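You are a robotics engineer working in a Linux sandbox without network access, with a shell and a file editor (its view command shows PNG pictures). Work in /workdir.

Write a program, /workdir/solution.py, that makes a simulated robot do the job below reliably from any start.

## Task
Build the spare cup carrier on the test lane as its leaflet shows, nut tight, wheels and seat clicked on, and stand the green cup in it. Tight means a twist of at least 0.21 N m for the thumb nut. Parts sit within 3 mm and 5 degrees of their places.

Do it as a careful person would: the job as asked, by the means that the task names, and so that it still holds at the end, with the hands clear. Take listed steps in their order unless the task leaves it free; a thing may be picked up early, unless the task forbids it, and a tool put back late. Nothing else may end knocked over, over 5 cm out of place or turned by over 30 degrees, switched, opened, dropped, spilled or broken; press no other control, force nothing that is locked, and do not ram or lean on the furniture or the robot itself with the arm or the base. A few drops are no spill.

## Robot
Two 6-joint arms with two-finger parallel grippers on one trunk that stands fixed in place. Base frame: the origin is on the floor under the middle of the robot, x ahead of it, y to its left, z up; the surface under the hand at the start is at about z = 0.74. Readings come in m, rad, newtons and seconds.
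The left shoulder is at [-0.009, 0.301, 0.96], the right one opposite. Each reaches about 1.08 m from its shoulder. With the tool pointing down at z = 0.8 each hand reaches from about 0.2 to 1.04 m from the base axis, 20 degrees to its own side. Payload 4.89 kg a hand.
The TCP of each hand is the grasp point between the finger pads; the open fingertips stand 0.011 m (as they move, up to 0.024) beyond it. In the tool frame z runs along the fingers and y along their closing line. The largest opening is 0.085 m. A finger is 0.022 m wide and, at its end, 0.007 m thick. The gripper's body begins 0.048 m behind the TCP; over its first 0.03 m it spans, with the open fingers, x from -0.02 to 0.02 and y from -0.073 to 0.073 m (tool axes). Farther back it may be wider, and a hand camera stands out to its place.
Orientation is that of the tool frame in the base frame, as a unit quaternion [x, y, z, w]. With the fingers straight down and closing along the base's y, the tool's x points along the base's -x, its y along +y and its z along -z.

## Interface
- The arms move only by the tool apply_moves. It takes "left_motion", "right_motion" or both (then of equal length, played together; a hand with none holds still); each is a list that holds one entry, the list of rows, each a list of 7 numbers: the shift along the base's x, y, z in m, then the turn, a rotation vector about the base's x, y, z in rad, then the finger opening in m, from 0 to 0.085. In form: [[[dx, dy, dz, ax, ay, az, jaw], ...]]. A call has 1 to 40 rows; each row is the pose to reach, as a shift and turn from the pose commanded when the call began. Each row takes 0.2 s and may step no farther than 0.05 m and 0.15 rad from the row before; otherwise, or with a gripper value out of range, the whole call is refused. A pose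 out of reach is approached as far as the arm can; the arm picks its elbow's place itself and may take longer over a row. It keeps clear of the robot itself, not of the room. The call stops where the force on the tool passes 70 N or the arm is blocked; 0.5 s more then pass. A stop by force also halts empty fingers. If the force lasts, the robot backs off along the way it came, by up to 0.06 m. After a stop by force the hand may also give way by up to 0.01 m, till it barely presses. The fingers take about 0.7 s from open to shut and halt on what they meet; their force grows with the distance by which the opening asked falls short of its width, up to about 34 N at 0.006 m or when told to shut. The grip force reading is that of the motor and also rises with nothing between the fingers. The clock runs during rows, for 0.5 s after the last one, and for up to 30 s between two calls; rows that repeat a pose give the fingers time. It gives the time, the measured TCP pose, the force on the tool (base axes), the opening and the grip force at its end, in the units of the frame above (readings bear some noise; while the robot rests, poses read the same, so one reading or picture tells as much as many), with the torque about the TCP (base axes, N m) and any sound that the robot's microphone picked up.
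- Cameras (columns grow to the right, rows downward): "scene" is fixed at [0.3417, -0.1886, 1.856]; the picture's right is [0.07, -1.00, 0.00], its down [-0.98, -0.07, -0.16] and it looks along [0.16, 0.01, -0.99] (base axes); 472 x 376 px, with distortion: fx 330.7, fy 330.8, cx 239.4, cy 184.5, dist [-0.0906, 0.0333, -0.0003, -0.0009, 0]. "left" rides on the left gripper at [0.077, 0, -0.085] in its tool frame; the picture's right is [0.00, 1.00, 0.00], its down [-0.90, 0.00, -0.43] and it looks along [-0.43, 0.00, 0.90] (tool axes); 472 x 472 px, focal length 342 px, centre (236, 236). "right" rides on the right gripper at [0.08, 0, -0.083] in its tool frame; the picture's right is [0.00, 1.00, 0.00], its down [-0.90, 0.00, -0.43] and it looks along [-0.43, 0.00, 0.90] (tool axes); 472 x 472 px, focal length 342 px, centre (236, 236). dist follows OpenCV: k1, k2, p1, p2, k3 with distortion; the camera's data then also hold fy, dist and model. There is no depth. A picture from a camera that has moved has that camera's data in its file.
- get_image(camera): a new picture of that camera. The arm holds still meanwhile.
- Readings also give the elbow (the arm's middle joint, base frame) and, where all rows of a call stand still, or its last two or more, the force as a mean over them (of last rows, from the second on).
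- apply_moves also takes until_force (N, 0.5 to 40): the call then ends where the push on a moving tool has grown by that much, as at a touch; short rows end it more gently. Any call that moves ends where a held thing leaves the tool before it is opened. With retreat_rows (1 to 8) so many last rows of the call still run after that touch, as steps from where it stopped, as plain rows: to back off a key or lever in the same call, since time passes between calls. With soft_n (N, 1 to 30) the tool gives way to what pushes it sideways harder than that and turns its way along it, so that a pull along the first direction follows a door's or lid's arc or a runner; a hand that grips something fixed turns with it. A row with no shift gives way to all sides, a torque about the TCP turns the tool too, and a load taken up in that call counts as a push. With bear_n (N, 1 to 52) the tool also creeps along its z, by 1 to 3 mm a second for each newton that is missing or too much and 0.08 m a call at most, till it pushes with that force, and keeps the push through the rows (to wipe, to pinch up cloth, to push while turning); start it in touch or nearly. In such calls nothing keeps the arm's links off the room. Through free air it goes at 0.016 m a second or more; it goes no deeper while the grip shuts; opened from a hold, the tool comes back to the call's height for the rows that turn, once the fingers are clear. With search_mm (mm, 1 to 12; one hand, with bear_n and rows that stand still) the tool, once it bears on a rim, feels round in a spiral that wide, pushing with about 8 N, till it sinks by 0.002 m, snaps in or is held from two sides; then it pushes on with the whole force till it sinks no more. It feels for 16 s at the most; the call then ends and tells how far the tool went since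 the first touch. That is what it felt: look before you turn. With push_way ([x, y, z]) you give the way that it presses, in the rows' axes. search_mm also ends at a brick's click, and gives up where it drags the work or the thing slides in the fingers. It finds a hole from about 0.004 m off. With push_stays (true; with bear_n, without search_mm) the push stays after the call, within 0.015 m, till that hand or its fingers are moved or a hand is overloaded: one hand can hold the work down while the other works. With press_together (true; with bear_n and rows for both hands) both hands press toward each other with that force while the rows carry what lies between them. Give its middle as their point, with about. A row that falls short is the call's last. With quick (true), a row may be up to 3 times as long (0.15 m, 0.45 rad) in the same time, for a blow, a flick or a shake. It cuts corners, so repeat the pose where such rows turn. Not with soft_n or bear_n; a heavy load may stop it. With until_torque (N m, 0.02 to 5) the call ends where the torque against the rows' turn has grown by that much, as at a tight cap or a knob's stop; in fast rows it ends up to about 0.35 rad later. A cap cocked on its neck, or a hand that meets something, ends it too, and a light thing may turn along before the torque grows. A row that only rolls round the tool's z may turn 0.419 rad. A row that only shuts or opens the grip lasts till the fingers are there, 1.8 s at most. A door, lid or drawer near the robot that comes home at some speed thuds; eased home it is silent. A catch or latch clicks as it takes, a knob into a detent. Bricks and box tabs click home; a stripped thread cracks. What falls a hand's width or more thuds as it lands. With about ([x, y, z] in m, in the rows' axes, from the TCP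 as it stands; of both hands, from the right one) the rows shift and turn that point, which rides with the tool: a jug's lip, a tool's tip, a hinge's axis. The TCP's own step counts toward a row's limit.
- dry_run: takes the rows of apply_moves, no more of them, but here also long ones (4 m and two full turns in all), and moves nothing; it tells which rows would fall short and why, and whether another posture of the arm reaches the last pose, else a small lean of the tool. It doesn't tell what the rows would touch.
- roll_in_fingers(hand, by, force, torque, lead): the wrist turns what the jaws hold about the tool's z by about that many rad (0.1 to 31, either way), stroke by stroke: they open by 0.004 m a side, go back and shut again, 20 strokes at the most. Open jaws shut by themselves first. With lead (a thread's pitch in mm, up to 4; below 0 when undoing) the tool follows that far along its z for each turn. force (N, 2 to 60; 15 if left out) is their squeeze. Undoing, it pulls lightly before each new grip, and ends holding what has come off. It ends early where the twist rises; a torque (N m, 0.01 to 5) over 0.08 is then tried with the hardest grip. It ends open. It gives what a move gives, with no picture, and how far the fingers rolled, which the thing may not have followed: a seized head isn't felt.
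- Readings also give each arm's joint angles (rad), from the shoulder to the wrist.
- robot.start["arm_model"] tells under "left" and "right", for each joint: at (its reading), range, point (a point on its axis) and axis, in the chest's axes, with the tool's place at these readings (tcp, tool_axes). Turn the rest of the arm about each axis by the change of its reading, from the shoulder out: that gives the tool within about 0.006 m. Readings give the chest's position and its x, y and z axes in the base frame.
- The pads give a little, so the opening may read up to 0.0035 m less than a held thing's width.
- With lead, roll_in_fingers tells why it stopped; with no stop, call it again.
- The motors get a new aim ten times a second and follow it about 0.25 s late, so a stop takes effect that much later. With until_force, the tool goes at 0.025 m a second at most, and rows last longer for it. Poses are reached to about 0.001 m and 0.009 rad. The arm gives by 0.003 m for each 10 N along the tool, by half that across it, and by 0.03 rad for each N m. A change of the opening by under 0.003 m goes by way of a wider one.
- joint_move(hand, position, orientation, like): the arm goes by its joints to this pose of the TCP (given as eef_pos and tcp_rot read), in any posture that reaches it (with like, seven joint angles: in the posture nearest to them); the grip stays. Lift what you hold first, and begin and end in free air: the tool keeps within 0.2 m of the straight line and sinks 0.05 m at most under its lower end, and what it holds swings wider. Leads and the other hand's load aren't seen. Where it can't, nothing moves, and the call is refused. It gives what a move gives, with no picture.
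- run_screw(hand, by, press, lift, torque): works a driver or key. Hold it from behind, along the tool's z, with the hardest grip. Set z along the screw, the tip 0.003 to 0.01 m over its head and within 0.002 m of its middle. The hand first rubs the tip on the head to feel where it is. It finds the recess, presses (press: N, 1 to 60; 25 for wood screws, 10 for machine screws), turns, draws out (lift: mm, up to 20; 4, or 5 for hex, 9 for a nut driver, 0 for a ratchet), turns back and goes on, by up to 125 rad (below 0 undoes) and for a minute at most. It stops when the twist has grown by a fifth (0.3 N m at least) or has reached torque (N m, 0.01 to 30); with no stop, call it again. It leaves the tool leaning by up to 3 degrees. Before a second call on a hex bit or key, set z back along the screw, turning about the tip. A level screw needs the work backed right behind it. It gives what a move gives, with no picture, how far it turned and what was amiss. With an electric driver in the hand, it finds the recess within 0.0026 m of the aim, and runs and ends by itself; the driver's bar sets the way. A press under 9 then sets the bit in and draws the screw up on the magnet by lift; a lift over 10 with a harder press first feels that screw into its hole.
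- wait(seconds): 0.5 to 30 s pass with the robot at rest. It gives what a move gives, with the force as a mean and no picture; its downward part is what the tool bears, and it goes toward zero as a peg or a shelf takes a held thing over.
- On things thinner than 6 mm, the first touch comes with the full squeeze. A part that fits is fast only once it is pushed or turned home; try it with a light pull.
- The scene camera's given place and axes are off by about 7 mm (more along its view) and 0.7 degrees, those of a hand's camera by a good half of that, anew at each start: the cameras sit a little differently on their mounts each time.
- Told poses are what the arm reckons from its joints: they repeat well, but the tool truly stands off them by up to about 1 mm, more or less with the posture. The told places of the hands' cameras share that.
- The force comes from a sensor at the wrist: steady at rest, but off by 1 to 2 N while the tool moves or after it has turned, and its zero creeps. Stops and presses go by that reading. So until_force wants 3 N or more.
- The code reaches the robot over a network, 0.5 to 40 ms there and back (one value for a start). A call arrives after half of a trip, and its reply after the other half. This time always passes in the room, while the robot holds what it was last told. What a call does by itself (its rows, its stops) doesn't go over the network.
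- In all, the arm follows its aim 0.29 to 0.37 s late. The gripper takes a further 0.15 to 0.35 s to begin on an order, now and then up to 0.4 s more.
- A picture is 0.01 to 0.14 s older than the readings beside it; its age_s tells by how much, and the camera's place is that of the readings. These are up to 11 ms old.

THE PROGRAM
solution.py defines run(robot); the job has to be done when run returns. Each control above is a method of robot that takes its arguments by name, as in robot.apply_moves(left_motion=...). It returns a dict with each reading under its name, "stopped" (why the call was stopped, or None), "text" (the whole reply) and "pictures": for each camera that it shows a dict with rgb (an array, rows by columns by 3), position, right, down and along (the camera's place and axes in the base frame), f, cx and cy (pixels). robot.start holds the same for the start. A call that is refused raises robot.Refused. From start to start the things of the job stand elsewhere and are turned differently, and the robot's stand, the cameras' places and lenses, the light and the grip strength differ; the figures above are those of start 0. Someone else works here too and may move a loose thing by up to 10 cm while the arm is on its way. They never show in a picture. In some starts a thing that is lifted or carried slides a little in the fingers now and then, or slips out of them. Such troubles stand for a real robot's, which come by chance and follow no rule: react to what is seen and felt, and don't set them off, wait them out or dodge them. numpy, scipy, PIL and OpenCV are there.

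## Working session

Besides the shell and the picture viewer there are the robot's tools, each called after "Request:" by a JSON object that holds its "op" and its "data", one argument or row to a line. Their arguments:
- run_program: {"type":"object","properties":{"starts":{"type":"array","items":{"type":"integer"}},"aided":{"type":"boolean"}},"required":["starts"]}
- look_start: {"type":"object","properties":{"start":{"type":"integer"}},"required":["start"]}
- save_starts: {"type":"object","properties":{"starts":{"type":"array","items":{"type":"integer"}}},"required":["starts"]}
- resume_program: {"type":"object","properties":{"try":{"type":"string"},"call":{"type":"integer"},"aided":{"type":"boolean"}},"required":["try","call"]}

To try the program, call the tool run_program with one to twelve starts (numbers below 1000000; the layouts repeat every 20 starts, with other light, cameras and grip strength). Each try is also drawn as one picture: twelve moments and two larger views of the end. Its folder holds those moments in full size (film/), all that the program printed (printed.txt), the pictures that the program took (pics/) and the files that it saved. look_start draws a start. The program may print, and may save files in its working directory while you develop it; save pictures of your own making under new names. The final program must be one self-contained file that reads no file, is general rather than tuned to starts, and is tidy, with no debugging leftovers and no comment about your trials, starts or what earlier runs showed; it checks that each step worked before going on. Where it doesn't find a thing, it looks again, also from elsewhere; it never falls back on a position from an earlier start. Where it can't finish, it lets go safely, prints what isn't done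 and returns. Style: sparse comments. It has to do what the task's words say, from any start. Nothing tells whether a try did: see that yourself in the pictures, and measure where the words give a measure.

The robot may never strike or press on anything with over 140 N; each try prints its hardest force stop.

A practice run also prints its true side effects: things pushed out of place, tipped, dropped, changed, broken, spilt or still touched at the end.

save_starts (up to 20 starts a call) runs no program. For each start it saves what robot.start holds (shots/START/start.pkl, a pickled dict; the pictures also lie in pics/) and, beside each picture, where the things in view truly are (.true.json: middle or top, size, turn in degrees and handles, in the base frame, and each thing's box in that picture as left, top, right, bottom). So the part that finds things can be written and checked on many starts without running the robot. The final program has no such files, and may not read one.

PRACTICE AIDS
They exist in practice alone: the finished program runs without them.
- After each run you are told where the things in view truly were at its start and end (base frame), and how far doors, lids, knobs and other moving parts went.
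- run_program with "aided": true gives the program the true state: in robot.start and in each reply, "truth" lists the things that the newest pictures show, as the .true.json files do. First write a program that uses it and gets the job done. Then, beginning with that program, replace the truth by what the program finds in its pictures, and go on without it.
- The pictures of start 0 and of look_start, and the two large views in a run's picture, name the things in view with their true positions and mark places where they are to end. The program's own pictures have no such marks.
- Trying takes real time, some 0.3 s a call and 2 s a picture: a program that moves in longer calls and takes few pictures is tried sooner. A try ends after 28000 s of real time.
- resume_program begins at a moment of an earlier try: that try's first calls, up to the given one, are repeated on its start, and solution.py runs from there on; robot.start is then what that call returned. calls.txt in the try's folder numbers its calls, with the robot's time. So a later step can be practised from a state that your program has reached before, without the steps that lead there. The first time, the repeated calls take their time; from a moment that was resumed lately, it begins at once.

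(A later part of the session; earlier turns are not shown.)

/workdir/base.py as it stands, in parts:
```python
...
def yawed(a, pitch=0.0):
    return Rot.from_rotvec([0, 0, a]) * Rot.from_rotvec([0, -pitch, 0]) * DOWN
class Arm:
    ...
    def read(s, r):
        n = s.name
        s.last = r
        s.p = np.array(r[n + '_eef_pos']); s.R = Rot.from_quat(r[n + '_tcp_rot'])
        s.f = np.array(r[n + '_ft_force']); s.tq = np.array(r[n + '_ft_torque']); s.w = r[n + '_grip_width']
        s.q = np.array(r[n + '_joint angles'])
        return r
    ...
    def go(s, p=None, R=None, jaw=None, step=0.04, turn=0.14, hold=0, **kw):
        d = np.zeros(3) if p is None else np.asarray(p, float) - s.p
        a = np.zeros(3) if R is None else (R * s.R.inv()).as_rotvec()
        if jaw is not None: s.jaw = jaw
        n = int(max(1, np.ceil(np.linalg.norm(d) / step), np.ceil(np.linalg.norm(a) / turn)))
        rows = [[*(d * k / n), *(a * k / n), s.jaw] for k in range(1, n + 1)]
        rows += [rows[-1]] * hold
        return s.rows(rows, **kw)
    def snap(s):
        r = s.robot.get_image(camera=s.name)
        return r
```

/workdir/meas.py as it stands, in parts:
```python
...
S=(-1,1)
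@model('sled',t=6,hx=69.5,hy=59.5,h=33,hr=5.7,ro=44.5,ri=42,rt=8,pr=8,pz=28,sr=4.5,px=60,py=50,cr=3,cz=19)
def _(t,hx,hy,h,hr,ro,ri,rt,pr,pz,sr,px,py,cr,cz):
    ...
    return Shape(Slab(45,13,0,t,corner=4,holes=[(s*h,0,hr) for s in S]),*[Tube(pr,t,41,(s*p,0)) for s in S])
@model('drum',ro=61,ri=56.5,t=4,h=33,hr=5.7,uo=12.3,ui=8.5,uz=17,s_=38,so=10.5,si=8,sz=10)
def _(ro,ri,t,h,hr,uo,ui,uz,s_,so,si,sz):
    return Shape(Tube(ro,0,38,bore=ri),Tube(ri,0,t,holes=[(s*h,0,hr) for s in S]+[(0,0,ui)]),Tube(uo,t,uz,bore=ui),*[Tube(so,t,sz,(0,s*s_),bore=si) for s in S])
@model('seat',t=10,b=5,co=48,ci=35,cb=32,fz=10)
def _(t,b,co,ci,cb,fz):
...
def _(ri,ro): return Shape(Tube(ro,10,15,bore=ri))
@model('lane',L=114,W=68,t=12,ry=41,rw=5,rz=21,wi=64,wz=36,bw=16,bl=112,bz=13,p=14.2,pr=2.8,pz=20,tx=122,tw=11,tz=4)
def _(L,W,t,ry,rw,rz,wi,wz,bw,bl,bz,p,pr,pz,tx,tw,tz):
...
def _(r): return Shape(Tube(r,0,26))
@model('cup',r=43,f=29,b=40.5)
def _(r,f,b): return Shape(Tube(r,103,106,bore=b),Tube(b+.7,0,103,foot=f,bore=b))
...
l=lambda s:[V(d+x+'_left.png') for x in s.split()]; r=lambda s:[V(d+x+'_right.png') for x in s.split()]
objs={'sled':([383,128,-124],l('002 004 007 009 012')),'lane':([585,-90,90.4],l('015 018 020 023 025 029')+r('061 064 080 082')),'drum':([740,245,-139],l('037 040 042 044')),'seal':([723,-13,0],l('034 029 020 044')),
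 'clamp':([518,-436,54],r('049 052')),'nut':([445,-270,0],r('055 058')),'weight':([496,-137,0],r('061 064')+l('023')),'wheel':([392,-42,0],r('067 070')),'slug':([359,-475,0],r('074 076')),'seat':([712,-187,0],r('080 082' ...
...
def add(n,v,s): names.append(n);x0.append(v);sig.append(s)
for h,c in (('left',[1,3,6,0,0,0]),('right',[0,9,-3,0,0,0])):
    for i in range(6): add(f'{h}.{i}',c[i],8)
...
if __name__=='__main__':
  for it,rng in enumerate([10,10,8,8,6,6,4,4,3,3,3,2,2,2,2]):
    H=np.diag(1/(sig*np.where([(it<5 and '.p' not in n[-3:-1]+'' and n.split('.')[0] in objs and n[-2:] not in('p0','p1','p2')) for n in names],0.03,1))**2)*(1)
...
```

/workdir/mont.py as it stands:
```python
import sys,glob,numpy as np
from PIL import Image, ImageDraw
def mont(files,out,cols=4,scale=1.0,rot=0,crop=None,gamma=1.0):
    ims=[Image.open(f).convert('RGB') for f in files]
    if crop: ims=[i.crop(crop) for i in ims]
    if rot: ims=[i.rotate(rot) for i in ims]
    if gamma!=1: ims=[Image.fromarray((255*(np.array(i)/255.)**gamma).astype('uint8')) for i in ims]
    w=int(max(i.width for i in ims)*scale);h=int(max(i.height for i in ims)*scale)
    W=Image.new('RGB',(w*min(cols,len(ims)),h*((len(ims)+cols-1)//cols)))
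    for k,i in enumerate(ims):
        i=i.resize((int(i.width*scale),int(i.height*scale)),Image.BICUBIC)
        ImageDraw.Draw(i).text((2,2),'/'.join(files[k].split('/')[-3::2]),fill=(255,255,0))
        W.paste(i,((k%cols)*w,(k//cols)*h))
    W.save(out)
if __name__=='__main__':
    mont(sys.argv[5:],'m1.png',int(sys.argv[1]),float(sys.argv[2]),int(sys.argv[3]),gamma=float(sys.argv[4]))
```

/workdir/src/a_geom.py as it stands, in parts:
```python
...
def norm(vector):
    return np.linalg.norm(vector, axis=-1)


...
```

View /workdir/m2.png

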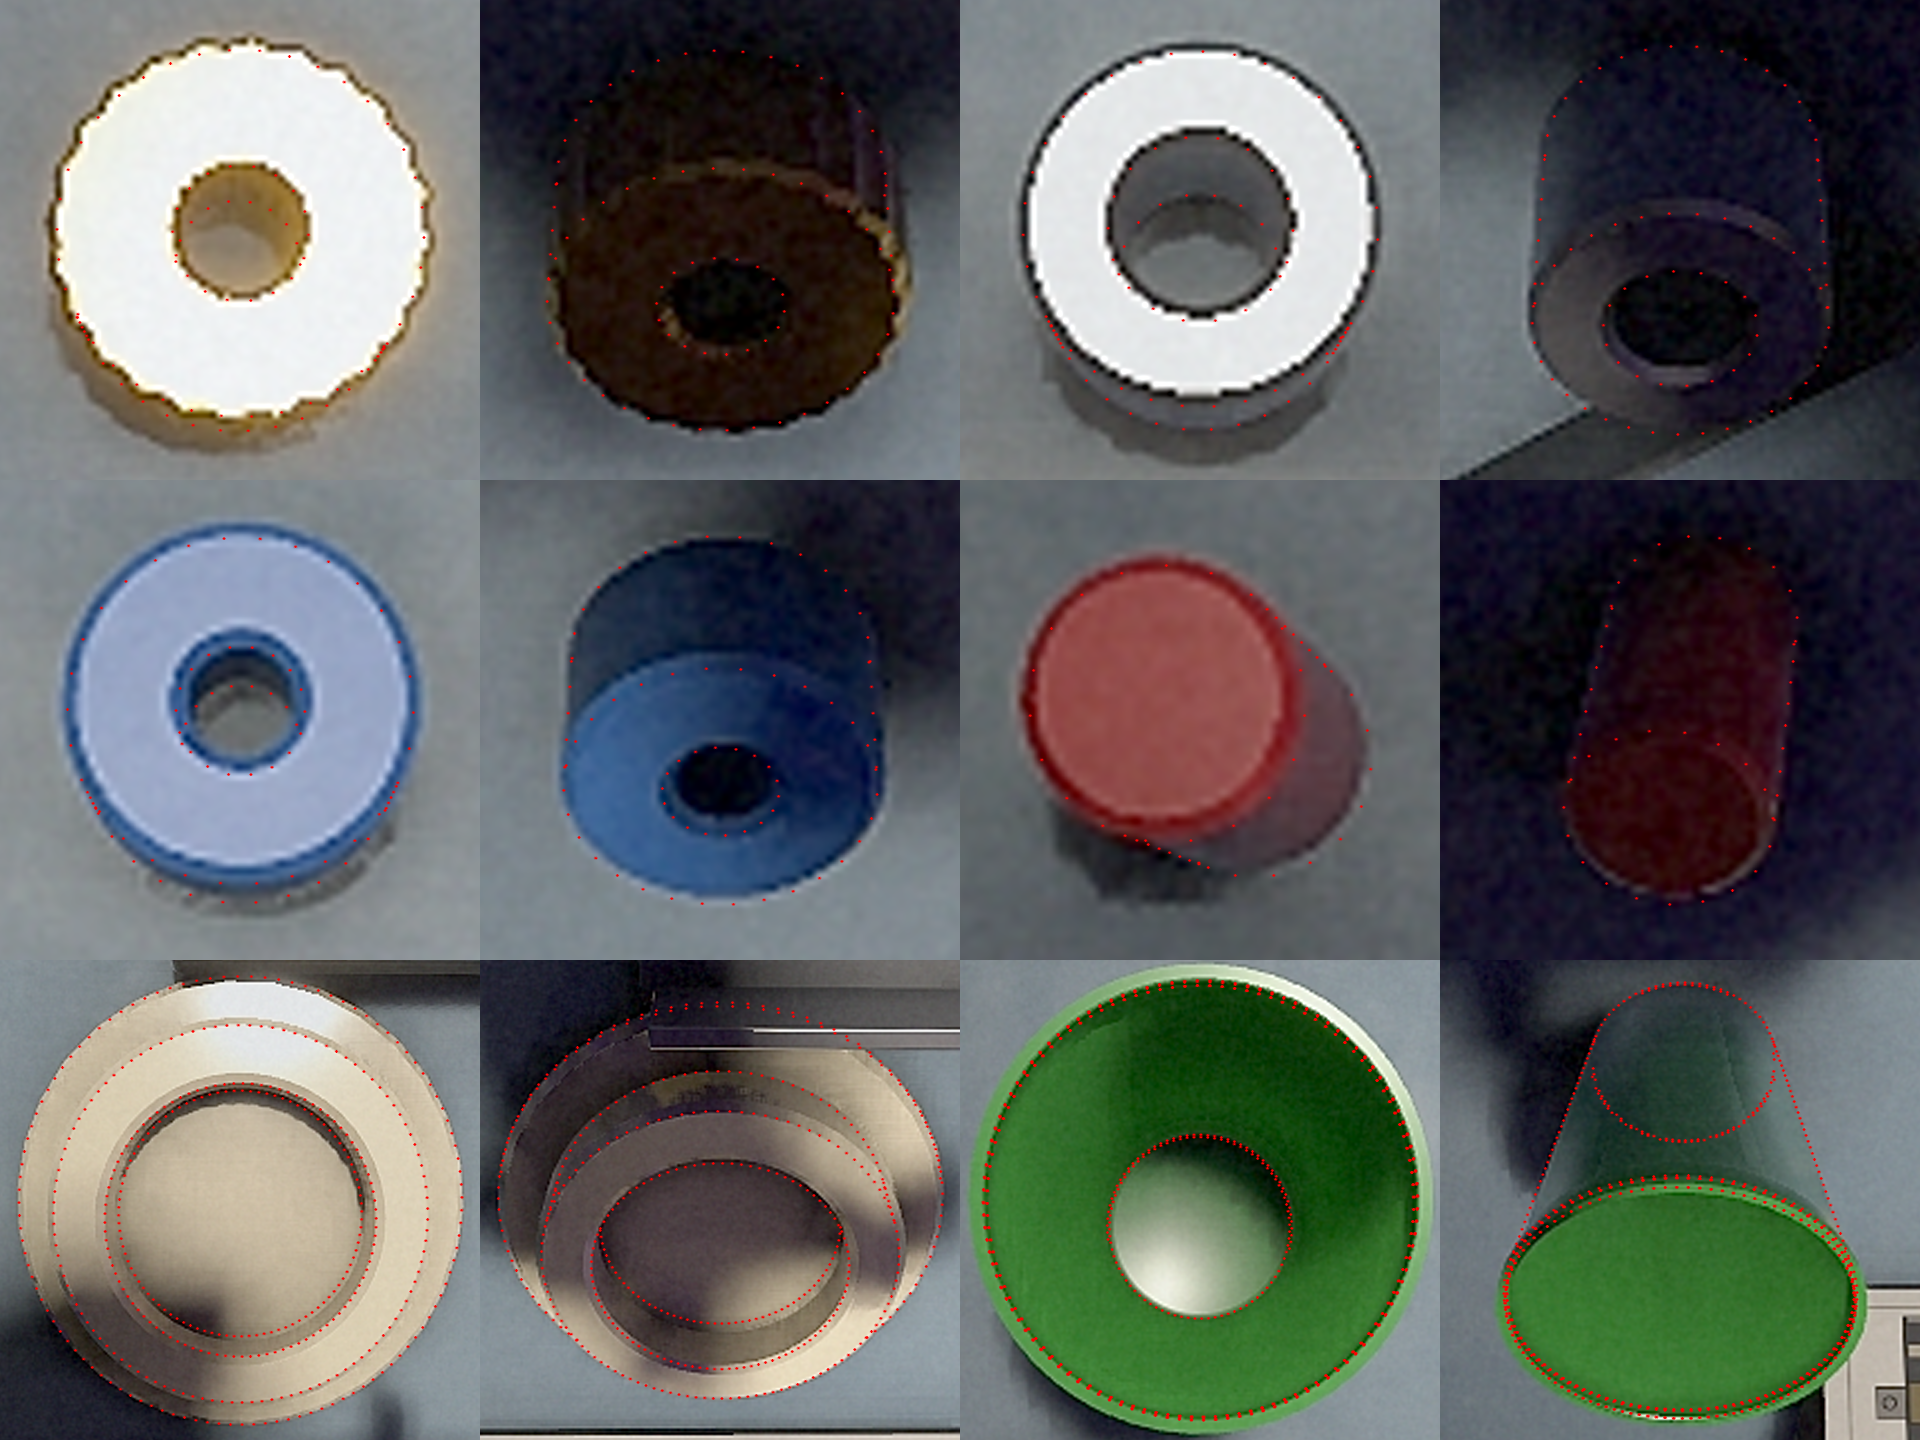

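```bash
cd /workdir; python3 - <<'E'
s=open('meas.py').read()
s=s.replace("t=6,hx=69.5,hy=59.5,h=33,hr=5.7,ro=44.5,ri=42,rt=8,pr=8,pz=28,sr=4.5,px=60,py=50,cr=3,cz=19","t=7,hx=69.5,hy=59.5,h=33,hr=5.7,ro=44.5,ri=42.5,rt=8.5,pr=7.5,pz=27,sr=4,px=59,py=49,cr=3,cz=19")
s=s.replace("ro=61,ri=56.5,t=4,h=33,hr=5.7,uo=12.3,ui=8.5,uz=17,s_=38,so=10.5,si=8,sz=10","ro=61,ri=57,t=3,h=33,hr=5.7,uo=12,ui=8.3,uz=17,s_=39,so=10.5,si=8,sz=10")
s=s.replace("L=114,W=68,t=12,ry=41,rw=5,rz=21,wi=64,wz=36,bw=16,bl=112,bz=13,p=14.2,pr=2.8,pz=20,tx=122,tw=11,tz=4","L=112,W=66,t=12,ry=40,rw=5,rz=22,wi=62,wz=35,bw=16,bl=111,bz=13,p=14,pr=2.8,pz=20,tx=121,tw=11,tz=3")
s=s.replace("t=10,b=5,co=48,ci=35,cb=32,fz=10","t=8,b=5,co=47.5,ci=35.5,cb=33,fz=9")
s=s.replace("r=43,f=29,b=40.5","r=44,f=29,b=41")
s=s.replace("('left',[1,3,6,0,0,0]),('right',[0,9,-3,0,0,0])","('left',[-0.17,1.78,-4.76,3.7,-3.8,4.4]),('right',[-.5,8.9,4.4,7.5,2.2,-15])")
s=s.replace("[585,-90,90.4]","[582.7,-89.9,90.25]")
s=s.replace("[10,10,8,8,6,6,4,4,3,3,3,2,2,2,2]","[3,3,3,2.5,2.5,2.5,2.5,2,2,2,2,2,1.5,1.5,1.5]").replace("it<5","it<3")
open('meas.py','w').write(s)
E
python3 meas.py | tail -14
```

```text
14 0.32419683039188385
left 0=-1.72 1=0.13 2=-7.85 3=-1.83 4=2.06 5=8.61
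right 0=-0.07 1=9.15 2=5.85 3=5.29 4=-1.87 5=-8.03
sled p0=383.54 p1=128.38 p2=-124.45 t=6.40 hx=69.44 hy=59.46 h=33.02 hr=5.62 ro=44.07 ri=42.81 rt=6.33 pr=7.90 pz=27.28 sr=3.07 px=60.08 py=50.10 cr=2.84 cz=18.69
lane p0=582.25 p1=-89.72 p2=90.01 L=112.44 W=67.22 t=14.55 ry=40.03 rw=5.00 rz=23.54 wi=62.84 wz=35.26 bw=16.13 bl=112.30 bz=14.37 p=14.05 pr=2.67 pz=19.85 tx=121.65 tw=11.17 tz=3.89
drum p0=740.32 p1=244.97 p2=-139.26 ro=60.63 ri=56.68 t=3.93 h=32.99 hr=5.73 uo=12.50 ui=8.50 uz=17.19 s_=38.60 so=10.21 si=8.49 sz=8.90
seal p0=723.09 p1=-12.21 p2=0.00 ri=44.87 ro=56.74
clamp p0=517.90 p1=-436.28 p2=53.97 t=9.49 h=13.88 hr=3.92 p=32.78 pr=4.90
nut p0=444.74 p1=-269.87 p2=-0.00 r=13.21 b=4.78
weight p0=495.99 p1=-137.35 p2=0.00 r=11.92 b=6.21
wheel p0=392.15 p1=-42.06 p2=0.00 r=10.59 b=3.81
slug p0=358.65 p1=-475.13 p2=0.00 r=6.90
seat p0=712.46 p1=-187.11 p2=-0.00 t=7.45 b=5.63 co=46.27 ci=35.57 cb=33.49 fz=11.77
cup p0=704.73 p1=-361.69 p2=-0.00 r=44.36 f=29.67 b=42.17
```

View /workdir/m1.png

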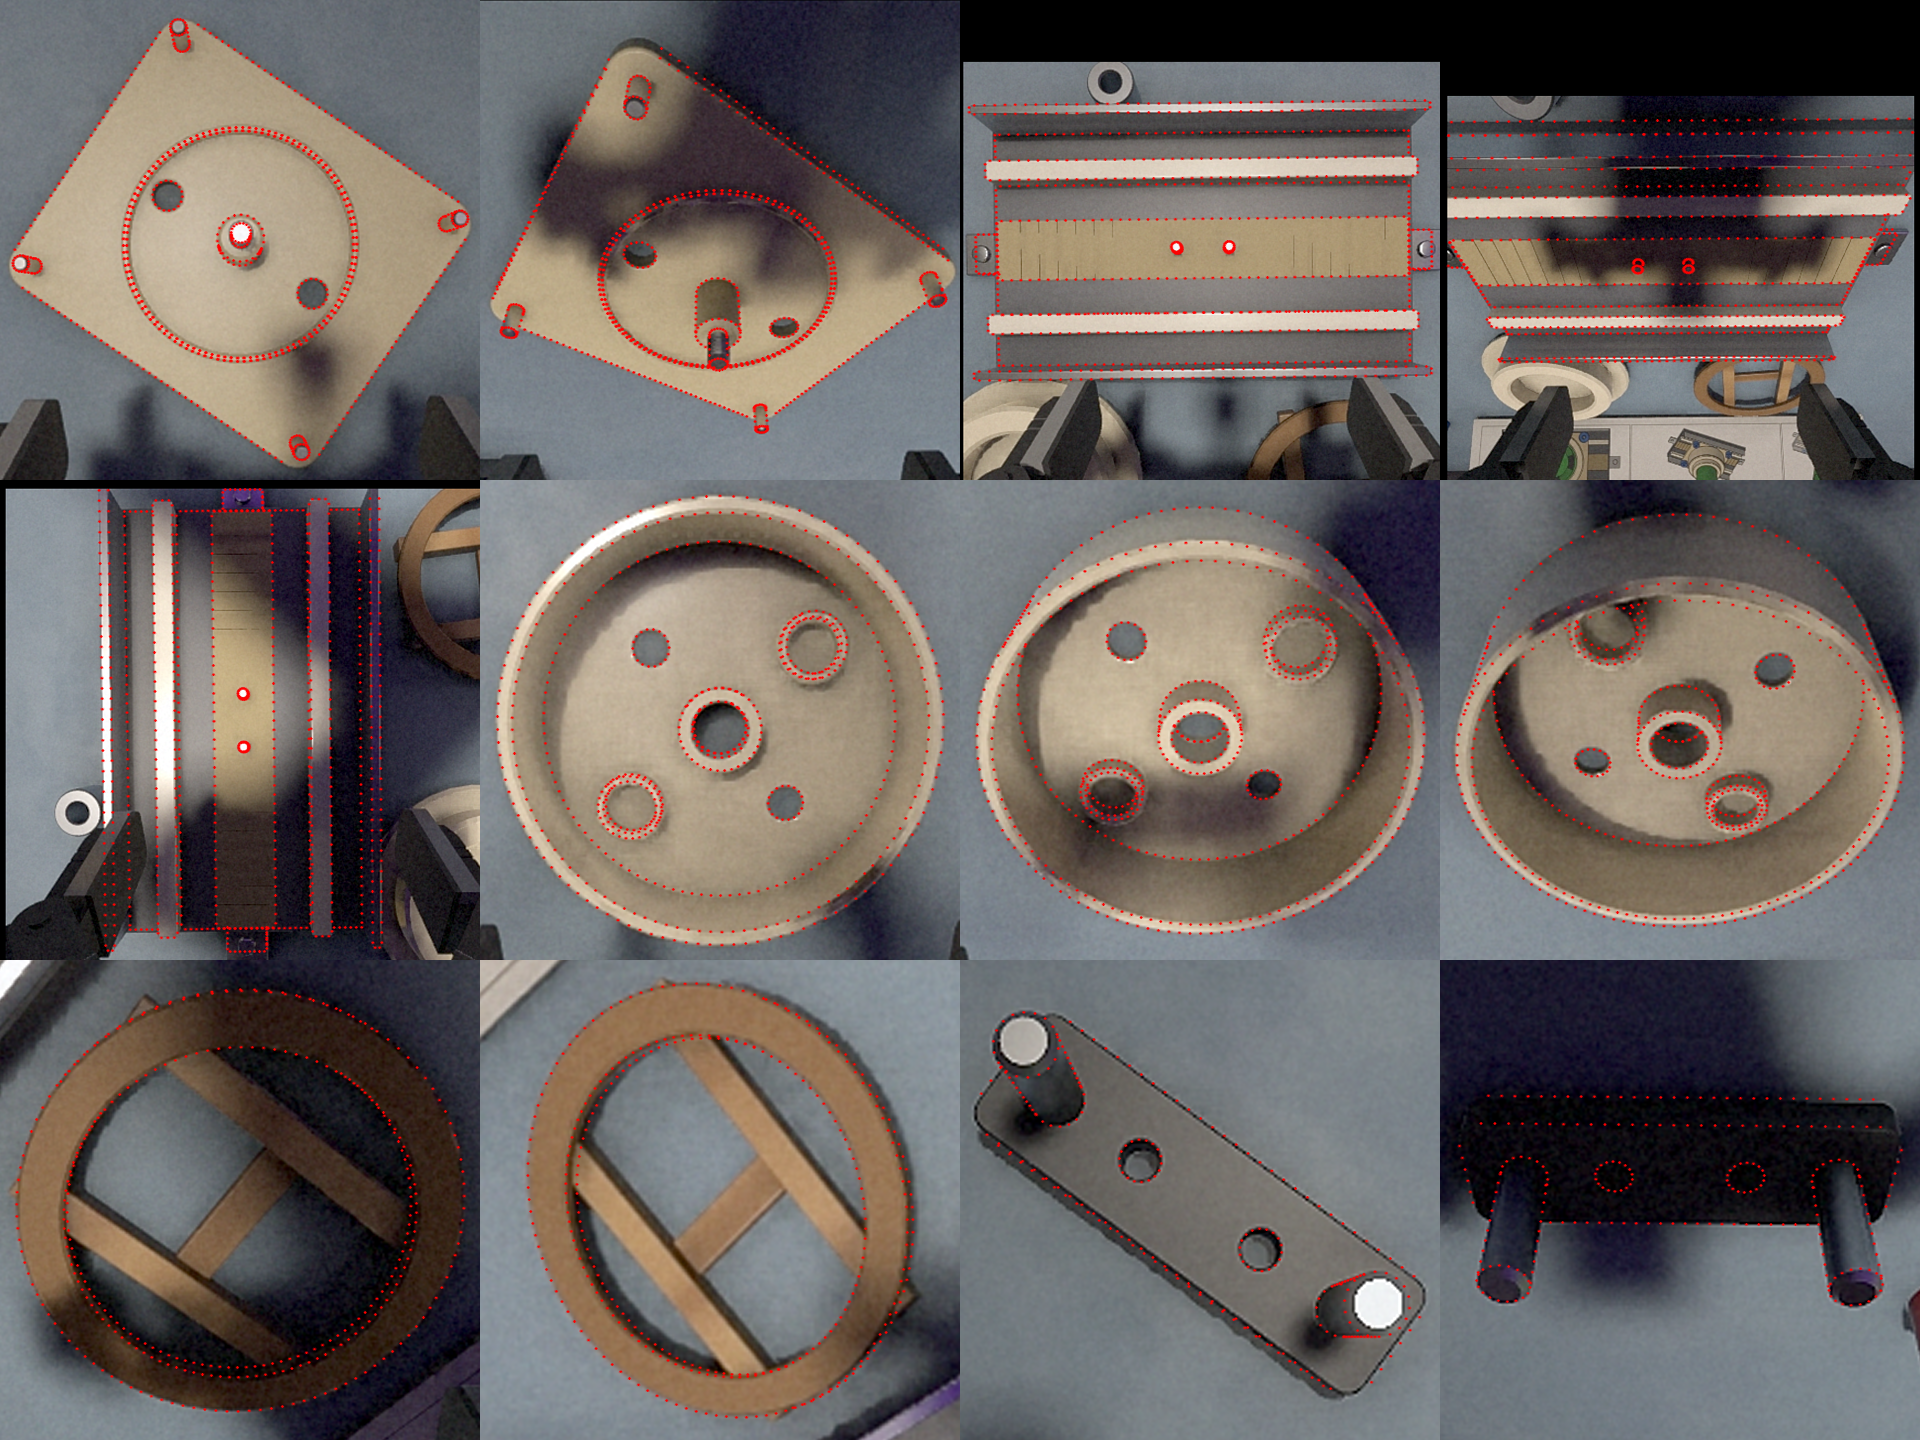

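```bash
cd /workdir; cat > ex2.py <<'E'
C=np.array([0.58225,-0.0897]); T=0.74
def say(A,tag,r=None):
    r=A.last; extra=[l for l in r['text'].split('\n') if not l.startswith(('left_','right_','chest','t:','left j','right j'))]
    print(tag,'t',r['t'],'p',((A.p-[*C,T])*1000).round(1),'f',A.f,'tq',A.tq,'w',A.w,'g',r[A.name+'_grasp_force'],'stop',r['stopped'],extra)
def exact(A,p,R=None):
    A.go(p,R); A.go(p,R)
def pick(A,xy,yaw,tip,opening,zup=0.86):
    R=yawed(np.radians(yaw))
    A.go([A.p[0],A.p[1],max(A.p[2],0.9)]); A.go([*xy,0.9],R,opening)
    exact(A,[*xy,T+tip+0.024],R); say(A,'down')
    A.go(jaw=0); say(A,'grip'); A.snap()
    A.go([*xy,zup]); say(A,'lift')
def put(A,xy,yaw,zend,hover,opening,force=8,press=0,tag=''):
    R=yawed(np.radians(yaw))
    A.go([*xy,A.p[2]],R); exact(A,[*xy,T+zend+hover],R); say(A,tag+' hover'); A.snap()
    A.go([*xy,T+zend-0.004],step=0.004,until_force=force); say(A,tag+' touch (want %.1f)'%(zend*1000))
    if press:
        A.go(hold=5,bear_n=press,search_mm=4); say(A,'search')
    A.snap()
    if opening:
        A.go(jaw=opening); say(A,'open'); A.go([*xy,0.88]); r=A.snap()
        for t in r['truth']:
            if np.linalg.norm(np.array(t['centre'][:2])-C)<0.1: print('   ',t)
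def run(robot):
    L = Arm(robot, 'left'); A = Arm(robot, 'right')
    L.go([0.5, 0.35, 1.0])
    for w in (0.0,0.03,0.06,0.085):
        A.go([0.36,-0.2,0.79],jaw=w); A.go(jaw=w,hold=3); say(A,'w'); A.snap()
        A.go([0.36,-0.2,0.745],step=0.002,until_force=4); say(A,'table')
        A.go([0.36,-0.2,0.79])
    pick(A,[0.5179,-0.4363],54,0.0015,0.042)
    put(A,C,90,0.0144+0.0015+0.024,0.015,0.036,tag='clamp')
    A.go([0.45,-0.35,1.0],yawed(0))
    pick(L,[0.3835,0.1284],-124.45+90,0.009,0.035)
    put(L,C,0,0.0235+0.009+0.024,0.04,0.026,tag='sled')
    L.go([0.5, 0.35, 1.0])
    pick(A,[0.3921,-0.0421],0,0.003,0.04)
    put(A,C+[-0.05,-0.06],0,0.0295+0.003+0.024,0.02,0.032,press=20,tag='wheel')
E
cat base.py ex2.py > solution.py
```

```text
(no output)
```

Request:
{"op": "run_program", "data": {
  "starts": [0],
  "aided": true
}}

```text
start 0: the program ran to its end; ended at 95 s after 72 calls; force stops 0; side effects: none; picture: runs/006_start0/film.png
truly, at the start (base frame, m): belt clamp middle [0.518, -0.436, 0.761], turned 54.0 degrees; carrier sled middle [0.383, 0.128, 0.761], turned -124.0 degrees; drum seal middle [0.723, -0.013, 0.752], turned -83.0 degrees; carrier drum middle [0.74, 0.245, 0.759], turned -139.0 degrees; ballast weight middle [0.496, -0.137, 0.751], turned -125.0 degrees; sensor slug middle [0.595, -0.409, 0.753], turned 137.0 degrees; ballast weight middle [0.43, -0.435, 0.751], turned 8.0 degrees; sensor slug middle [0.359, -0.475, 0.753], turned 48.0 degrees; test cup middle [0.704, -0.361, 0.793], turned 147.0 degrees; guide wheel middle [0.866, -0.394, 0.747], turned -52.0 degrees; guide wheel middle [0.392, -0.042, 0.747], turned 163.0 degrees; guide wheel middle [0.713, -0.475, 0.747], turned 23.0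 degrees; guide wheel middle [0.819, -0.353, 0.747], turned -7.0 degrees; thumb nut middle [0.445, -0.27, 0.747], turned 50.0 degrees; cup seat middle [0.712, -0.187, 0.754], turned 93.0 degrees; seal rest middle [0.723, -0.013, 0.745], turned -83.0 degrees
truly, at the end (base frame, m): belt clamp middle [0.618, -0.051, 0.771], turned 101.0 degrees; carrier sled middle [0.575, -0.094, 0.796], turned -90.0 degrees; drum seal middle [0.723, -0.013, 0.752], turned -83.0 degrees; carrier drum middle [0.74, 0.245, 0.759], turned -139.0 degrees; ballast weight middle [0.496, -0.137, 0.751], turned -125.0 degrees; test cup middle [0.704, -0.361, 0.793], turned 147.0 degrees; guide wheel middle [0.866, -0.394, 0.747], turned -52.0 degrees; guide wheel middle [0.537, -0.157, 0.784], turned -166.0 degrees; guide wheel middle [0.713, -0.475, 0.747], turned 23.0 degrees; guide wheel middle [0.819, -0.353, 0.747], turned -7.0 degrees; thumb nut middle [0.445, -0.27, 0.747], turned 50.0 degrees; cup seat middle [0.712, -0.187, 0.754], turned 93.0 degrees; orange valve cap middle [0.512, 0.42, 0.756], turned 90.0 degrees; seal rest middle [0.723, -0.013, 0.745], turned -83.0 degrees; yellow valve cap middle [0.512, 0.48, 0.756], turned 90.0 degrees; pilot lens middle [0.607, 0.42, 0.751], turned 90.0 degrees
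0.1] tq [0.06 0.06 0.  ] w 0.026 g 0.0 stop None []
    {'name': 'belt clamp', 'centre': [0.58, -0.058, 0.782], 'size': [0.09, 0.026, 0.042], 'yaw': 95.0, 'tilt': 0, 'foot_top_z': [0.761, 0.804]}
    {'name': 'carrier sled', 'centre': [0.583, -0.09, 0.824], 'size': [0.139, 0.119, 0.041], 'yaw': -90.0, 'tilt': 0, 'foot_top_z': [0.803, 0.845]}
    {'name': 'ballast weight', 'centre': [0.496, -0.137, 0.751], 'size': [0.025, 0.025, 0.022], 'yaw': -125.0, 'tilt': 0, 'foot_top_z': [0.74, 0.762]}
down t 77.9 p [-189.6   48.1   27. ] f [-3.3  1.9 -1. ] tq [-0.27 -0.38  0.08] w 0.0395 g 0.1 stop None []
grip t 79.3 p [-189.6   48.1   26.9] f [-3.4  1.9 -1. ] tq [-0.28 -0.39  0.08] w 0.0213 g 33.5 stop None []
lift t 80.5 p [-190.9   47.   120.4] f [-3.7  1.7 -1.4] tq [-0.23 -0.43  0.08] w 0.0213 g 34.0 stop None []
wheel hover t 83.9 p [-50.  -60.5  76.5] f [-3.3  2.3 -0.8] tq [-0.33 -0.37  0.09] w 0.0213 g 33.5 stop None []
wheel touch (want 56.5) t 85.3 p [-50.4 -59.5  69.3] f [-0.2 -0.5  1.8] tq [0.03 0.02 0.  ] w 0.0213 g 34.1 stop stopped in row 5 (right hand): the force on the tool changed by as much as was asked; the commanded pose now lies on the row's line, as far along as the tool got ["stopped in row 5 (right hand): the force on the tool changed by as much as was asked; the commanded pose now lies on the row's line, as far along as the tool got"]
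search t 92.3 p [-49.7 -61.5  62.4] f [ 0.6 -0.6  2.7] tq [ 0.05 -0.02  0.01] w 0.0213 g 33.4 stop stopped in row 6 (right hand): it sank and bears again, or is held from two sides; the commanded pose is now the measured one ['the right tool went since the first touch: [0.0008, -0.0017, -0.0064]', 'stopped in row 6 (right hand): it sank and bears again, or is held from two sides; the commanded pose is now the measured one']
open t 93.5 p [-49.9 -61.6  61.9] f [-0.1 -0.4 -0.2] tq [ 0.03 -0.01 -0.01] w 0.0325 g 0.1 stop None []
    {'name': 'belt clamp', 'centre': [0.618, -0.051, 0.771], 'size': [0.09, 0.026, 0.042], 'yaw': 101.0, 'tilt': 80, 'foot_top_z': [0.754, 0.787]}
    {'name': 'carrier sled', 'centre': [0.575, -0.094, 0.796], 'size': [0.139, 0.119, 0.041], 'yaw': -90.0, 'tilt': 11, 'foot_top_z': [0.761, 0.83]}
    {'name': 'ballast weight', 'centre': [0.496, -0.137, 0.751], 'size': [0.025, 0.025, 0.022], 'yaw': -125.0, 'tilt': 0, 'foot_top_z': [0.74, 0.762]}
    {'name': 'guide wheel', 'centre': [0.537, -0.157, 0.784], 'size': [0.022, 0.022, 0.014], 'yaw': -166.0, 'tilt': 42, 'foot_top_z': [0.769, 0.799]}
```

```bash
cd /workdir; d=$(ls -d runs/* | tail -1); cat $d/printed.txt; tail -1 $d/calls.txt; python3 mont.py 5 0.8 180 0.6 $(ls $d/pics/*.png | tail -n +4)
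```

```text
w t 6.4 p [-222.7 -110.5   50. ] f [-0.5 -0.2 -0.2] tq [ 0.02 -0.07 -0.01] w 0.0 g 27.2 stop None []
table t 10.0 p [-221.8 -110.3   24.1] f [0.3 0.1 0.2] tq [-0.01  0.04  0.02] w 0.0 g 27.1 stop stopped in row 16 (right hand): the force on the tool changed by as much as was asked; the commanded pose now lies on the row's line, as far along as the tool got ["stopped in row 16 (right hand): the force on the tool changed by as much as was asked; the commanded pose now lies on the row's line, as far along as the tool got"]
w t 13.6 p [-221.8 -110.3   50. ] f [ 0.5 -0.2 -0.1] tq [0.02 0.06 0.  ] w 0.03 g 0.1 stop None []
table t 17.3 p [-221.9 -110.4   23.6] f [-0.2  0.2  0.7] tq [-0.01 -0.03  0.01] w 0.03 g 0.0 stop stopped in row 16 (right hand): the force on the tool changed by as much as was asked; the commanded pose now lies on the row's line, as far along as the tool got ["stopped in row 16 (right hand): the force on the tool changed by as much as was asked; the commanded pose now lies on the row's line, as far along as the tool got"]
w t 20.6 p [-222.  -110.3   50.1] f [-0.3  0.2 -0.7] tq [-0.02 -0.04  0.01] w 0.06 g 0.0 stop None []
table t 24.7 p [-221.9 -110.1   18.9] f [ 0.7 -0.2  0.8] tq [0.02 0.08 0.01] w 0.06 g 0.0 stop stopped in row 18 (right hand): the force on the tool changed by as much as was asked; the commanded pose now lies on the row's line, as far along as the tool got ["stopped in row 18 (right hand): the force on the tool changed by as much as was asked; the commanded pose now lies on the row's line, as far along as the tool got"]
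w t 28.2 p [-221.6 -110.1   49.2] f [ 0.  -0.1  0.3] tq [ 0.   -0.01  0.01] w 0.0847 g 0.0 stop None []
table t 33.2 p [-221.8 -110.1   11. ] f [0.5 0.2 0.2] tq [-0.04  0.06  0.01] w 0.0851 g 0.1 stop stopped in row 22 (right hand): the force on the tool changed by as much as was asked; the commanded pose now lies on the row's line, as far along as the tool got ["stopped in row 22 (right hand): the force on the tool changed by as much as was asked; the commanded pose now lies on the row's line, as far along as the tool got"]
down t 39.6 p [ -64.9 -346.5   29.9] f [-5.1 -1.7 28.8] tq [0.58 1.   0.12] w 0.0445 g 6.9 stop None []
grip t 41.0 p [ -63.2 -346.5   33.1] f [-1.1  0.3 35.1] tq [0.42 0.7  0.05] w 0.0101 g 34.2 stop None []
lift t 42.2 p [ -65.2 -346.7  107.7] f [ 2.5 -1.1 -0.6] tq [ 0.15  0.32 -0.05] w 0.0101 g 33.4 stop None []
clamp hover t 48.1 p [ 0.1  0.4 55.4] f [ 3.7 -1.9  0.3] tq [ 0.25  0.44 -0.07] w 0.0101 g 33.6 stop None []
clamp touch (want 39.9) t 49.1 p [ 0.3  0.6 54.7] f [ 0.1 -0.2  0.4] tq [ 0.02 -0.04 -0.01] w 0.0101 g 33.9 stop stopped in row 3 (right hand): the force on the tool changed by as much as was asked; the commanded pose now lies on the row's line, as far along as the tool got ["stopped in row 3 (right hand): the force on the tool changed by as much as was asked; the commanded pose now lies on the row's line, as far along as the tool got"]
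open t 50.4 p [ 0.3  0.6 54.7] f [-0.2 -0.5  0.5] tq [ 0.08 -0.02  0.  ] w 0.0355 g 0.1 stop None []
    {'name': 'belt clamp', 'centre': [0.58, -0.055, 0.78], 'size': [0.09, 0.026, 0.042], 'yaw': 95.0, 'tilt': 6, 'foot_top_z': [0.754, 0.806]}
    {'name': 'ballast weight', 'centre': [0.496, -0.137, 0.751], 'size': [0.025, 0.025, 0.022], 'yaw': -125.0, 'tilt': 0, 'foot_top_z': [0.74, 0.762]}
down t 59.7 p [-199.   218.7   33.3] f [-0.4  0.4 -0.8] tq [-0.05 -0.03 -0.03] w 0.0352 g 0.1 stop None []
grip t 61.3 p [-199.   217.7   33.3] f [-0.1  0.4 -1. ] tq [-0.05 -0.12 -0.03] w 0.016 g 34.5 stop None []
lift t 62.5 p [-199.1  218.2  120. ] f [ 0.1  0.2 -2.7] tq [-0.04  0.03 -0.04] w 0.016 g 33.9 stop None []
sled hover t 66.3 p [ 1.  -0.2 96.8] f [-0.7 -0.3  1.9] tq [-0.05 -0.05  0.01] w 0.016 g 33.8 stop None []
sled touch (want 56.5) t 67.4 p [ 1.4 -0.2 96.9] f [ 0.1 -0.3  0.7] tq [-0.01  0.07  0.  ] w 0.016 g 33.6 stop stopped in row 3 (left hand): the force on the tool changed by as much as was asked; the commanded pose now lies on the row's line, as far along as the tool got ["stopped in row 3 (left hand): the force on the tool changed by as much as was asked; the commanded pose now lies on the row's line, as far along as the tool got"]
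open t 68.6 p [ 0.8 -0.1 96.9] f [ 0.3 -0.4  0.1] tq [0.06 0.06 0.  ] w 0.026 g 0.0 stop None []
    {'name': 'belt clamp', 'centre': [0.58, -0.058, 0.782], 'size': [0.09, 0.026, 0.042], 'yaw': 95.0, 'tilt': 0, 'foot_top_z': [0.761, 0.804]}
    {'name': 'carrier sled', 'centre': [0.583, -0.09, 0.824], 'size': [0.139, 0.119, 0.041], 'yaw': -90.0, 'tilt': 0, 'foot_top_z': [0.803, 0.845]}
    {'name': 'ballast weight', 'centre': [0.496, -0.137, 0.751], 'size': [0.025, 0.025, 0.022], 'yaw': -125.0, 'tilt': 0, 'foot_top_z': [0.74, 0.762]}
down t 77.9 p [-189.6   48.1   27. ] f [-3.3  1.9 -1. ] tq [-0.27 -0.38  0.08] w 0.0395 g 0.1 stop None []
grip t 79.3 p [-189.6   48.1   26.9] f [-3.4  1.9 -1. ] tq [-0.28 -0.39  0.08] w 0.0213 g 33.5 stop None []
lift t 80.5 p [-190.9   47.   120.4] f [-3.7  1.7 -1.4] tq [-0.23 -0.43  0.08] w 0.0213 g 34.0 stop None []
wheel hover t 83.9 p [-50.  -60.5  76.5] f [-3.3  2.3 -0.8] tq [-0.33 -0.37  0.09] w 0.0213 g 33.5 stop None []
wheel touch (want 56.5) t 85.3 p [-50.4 -59.5  69.3] f [-0.2 -0.5  1.8] tq [0.03 0.02 0.  ] w 0.0213 g 34.1 stop stopped in row 5 (right hand): the force on the tool changed by as much as was asked; the commanded pose now lies on the row's line, as far along as the tool got ["stopped in row 5 (right hand): the force on the tool changed by as much as was asked; the commanded pose now lies on the row's line, as far along as the tool got"]
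search t 92.3 p [-49.7 -61.5  62.4] f [ 0.6 -0.6  2.7] tq [ 0.05 -0.02  0.01] w 0.0213 g 33.4 stop stopped in row 6 (right hand): it sank and bears again, or is held from two sides; the commanded pose is now the measured one ['the right tool went since the first touch: [0.0008, -0.0017, -0.0064]', 'stopped in row 6 (right hand): it sank and bears again, or is held from two sides; the commanded pose is now the measured one']
open t 93.5 p [-49.9 -61.6  61.9] f [-0.1 -0.4 -0.2] tq [ 0.03 -0.01 -0.01] w 0.0325 g 0.1 stop None []
    {'name': 'belt clamp', 'centre': [0.618, -0.051, 0.771], 'size': [0.09, 0.026, 0.042], 'yaw': 101.0, 'tilt': 80, 'foot_top_z': [0.754, 0.787]}
    {'name': 'carrier sled', 'centre': [0.575, -0.094, 0.796], 'size': [0.139, 0.119, 0.041], 'yaw': -90.0, 'tilt': 11, 'foot_top_z': [0.761, 0.83]}
    {'name': 'ballast weight', 'centre': [0.496, -0.137, 0.751], 'size': [0.025, 0.025, 0.022], 'yaw': -125.0, 'tilt': 0, 'foot_top_z': [0.74, 0.762]}
    {'name': 'guide wheel', 'centre': [0.537, -0.157, 0.784], 'size': [0.022, 0.022, 0.014], 'yaw': -166.0, 'tilt': 42, 'foot_top_z': [0.769, 0.799]}
72 94.5 s get_image
```

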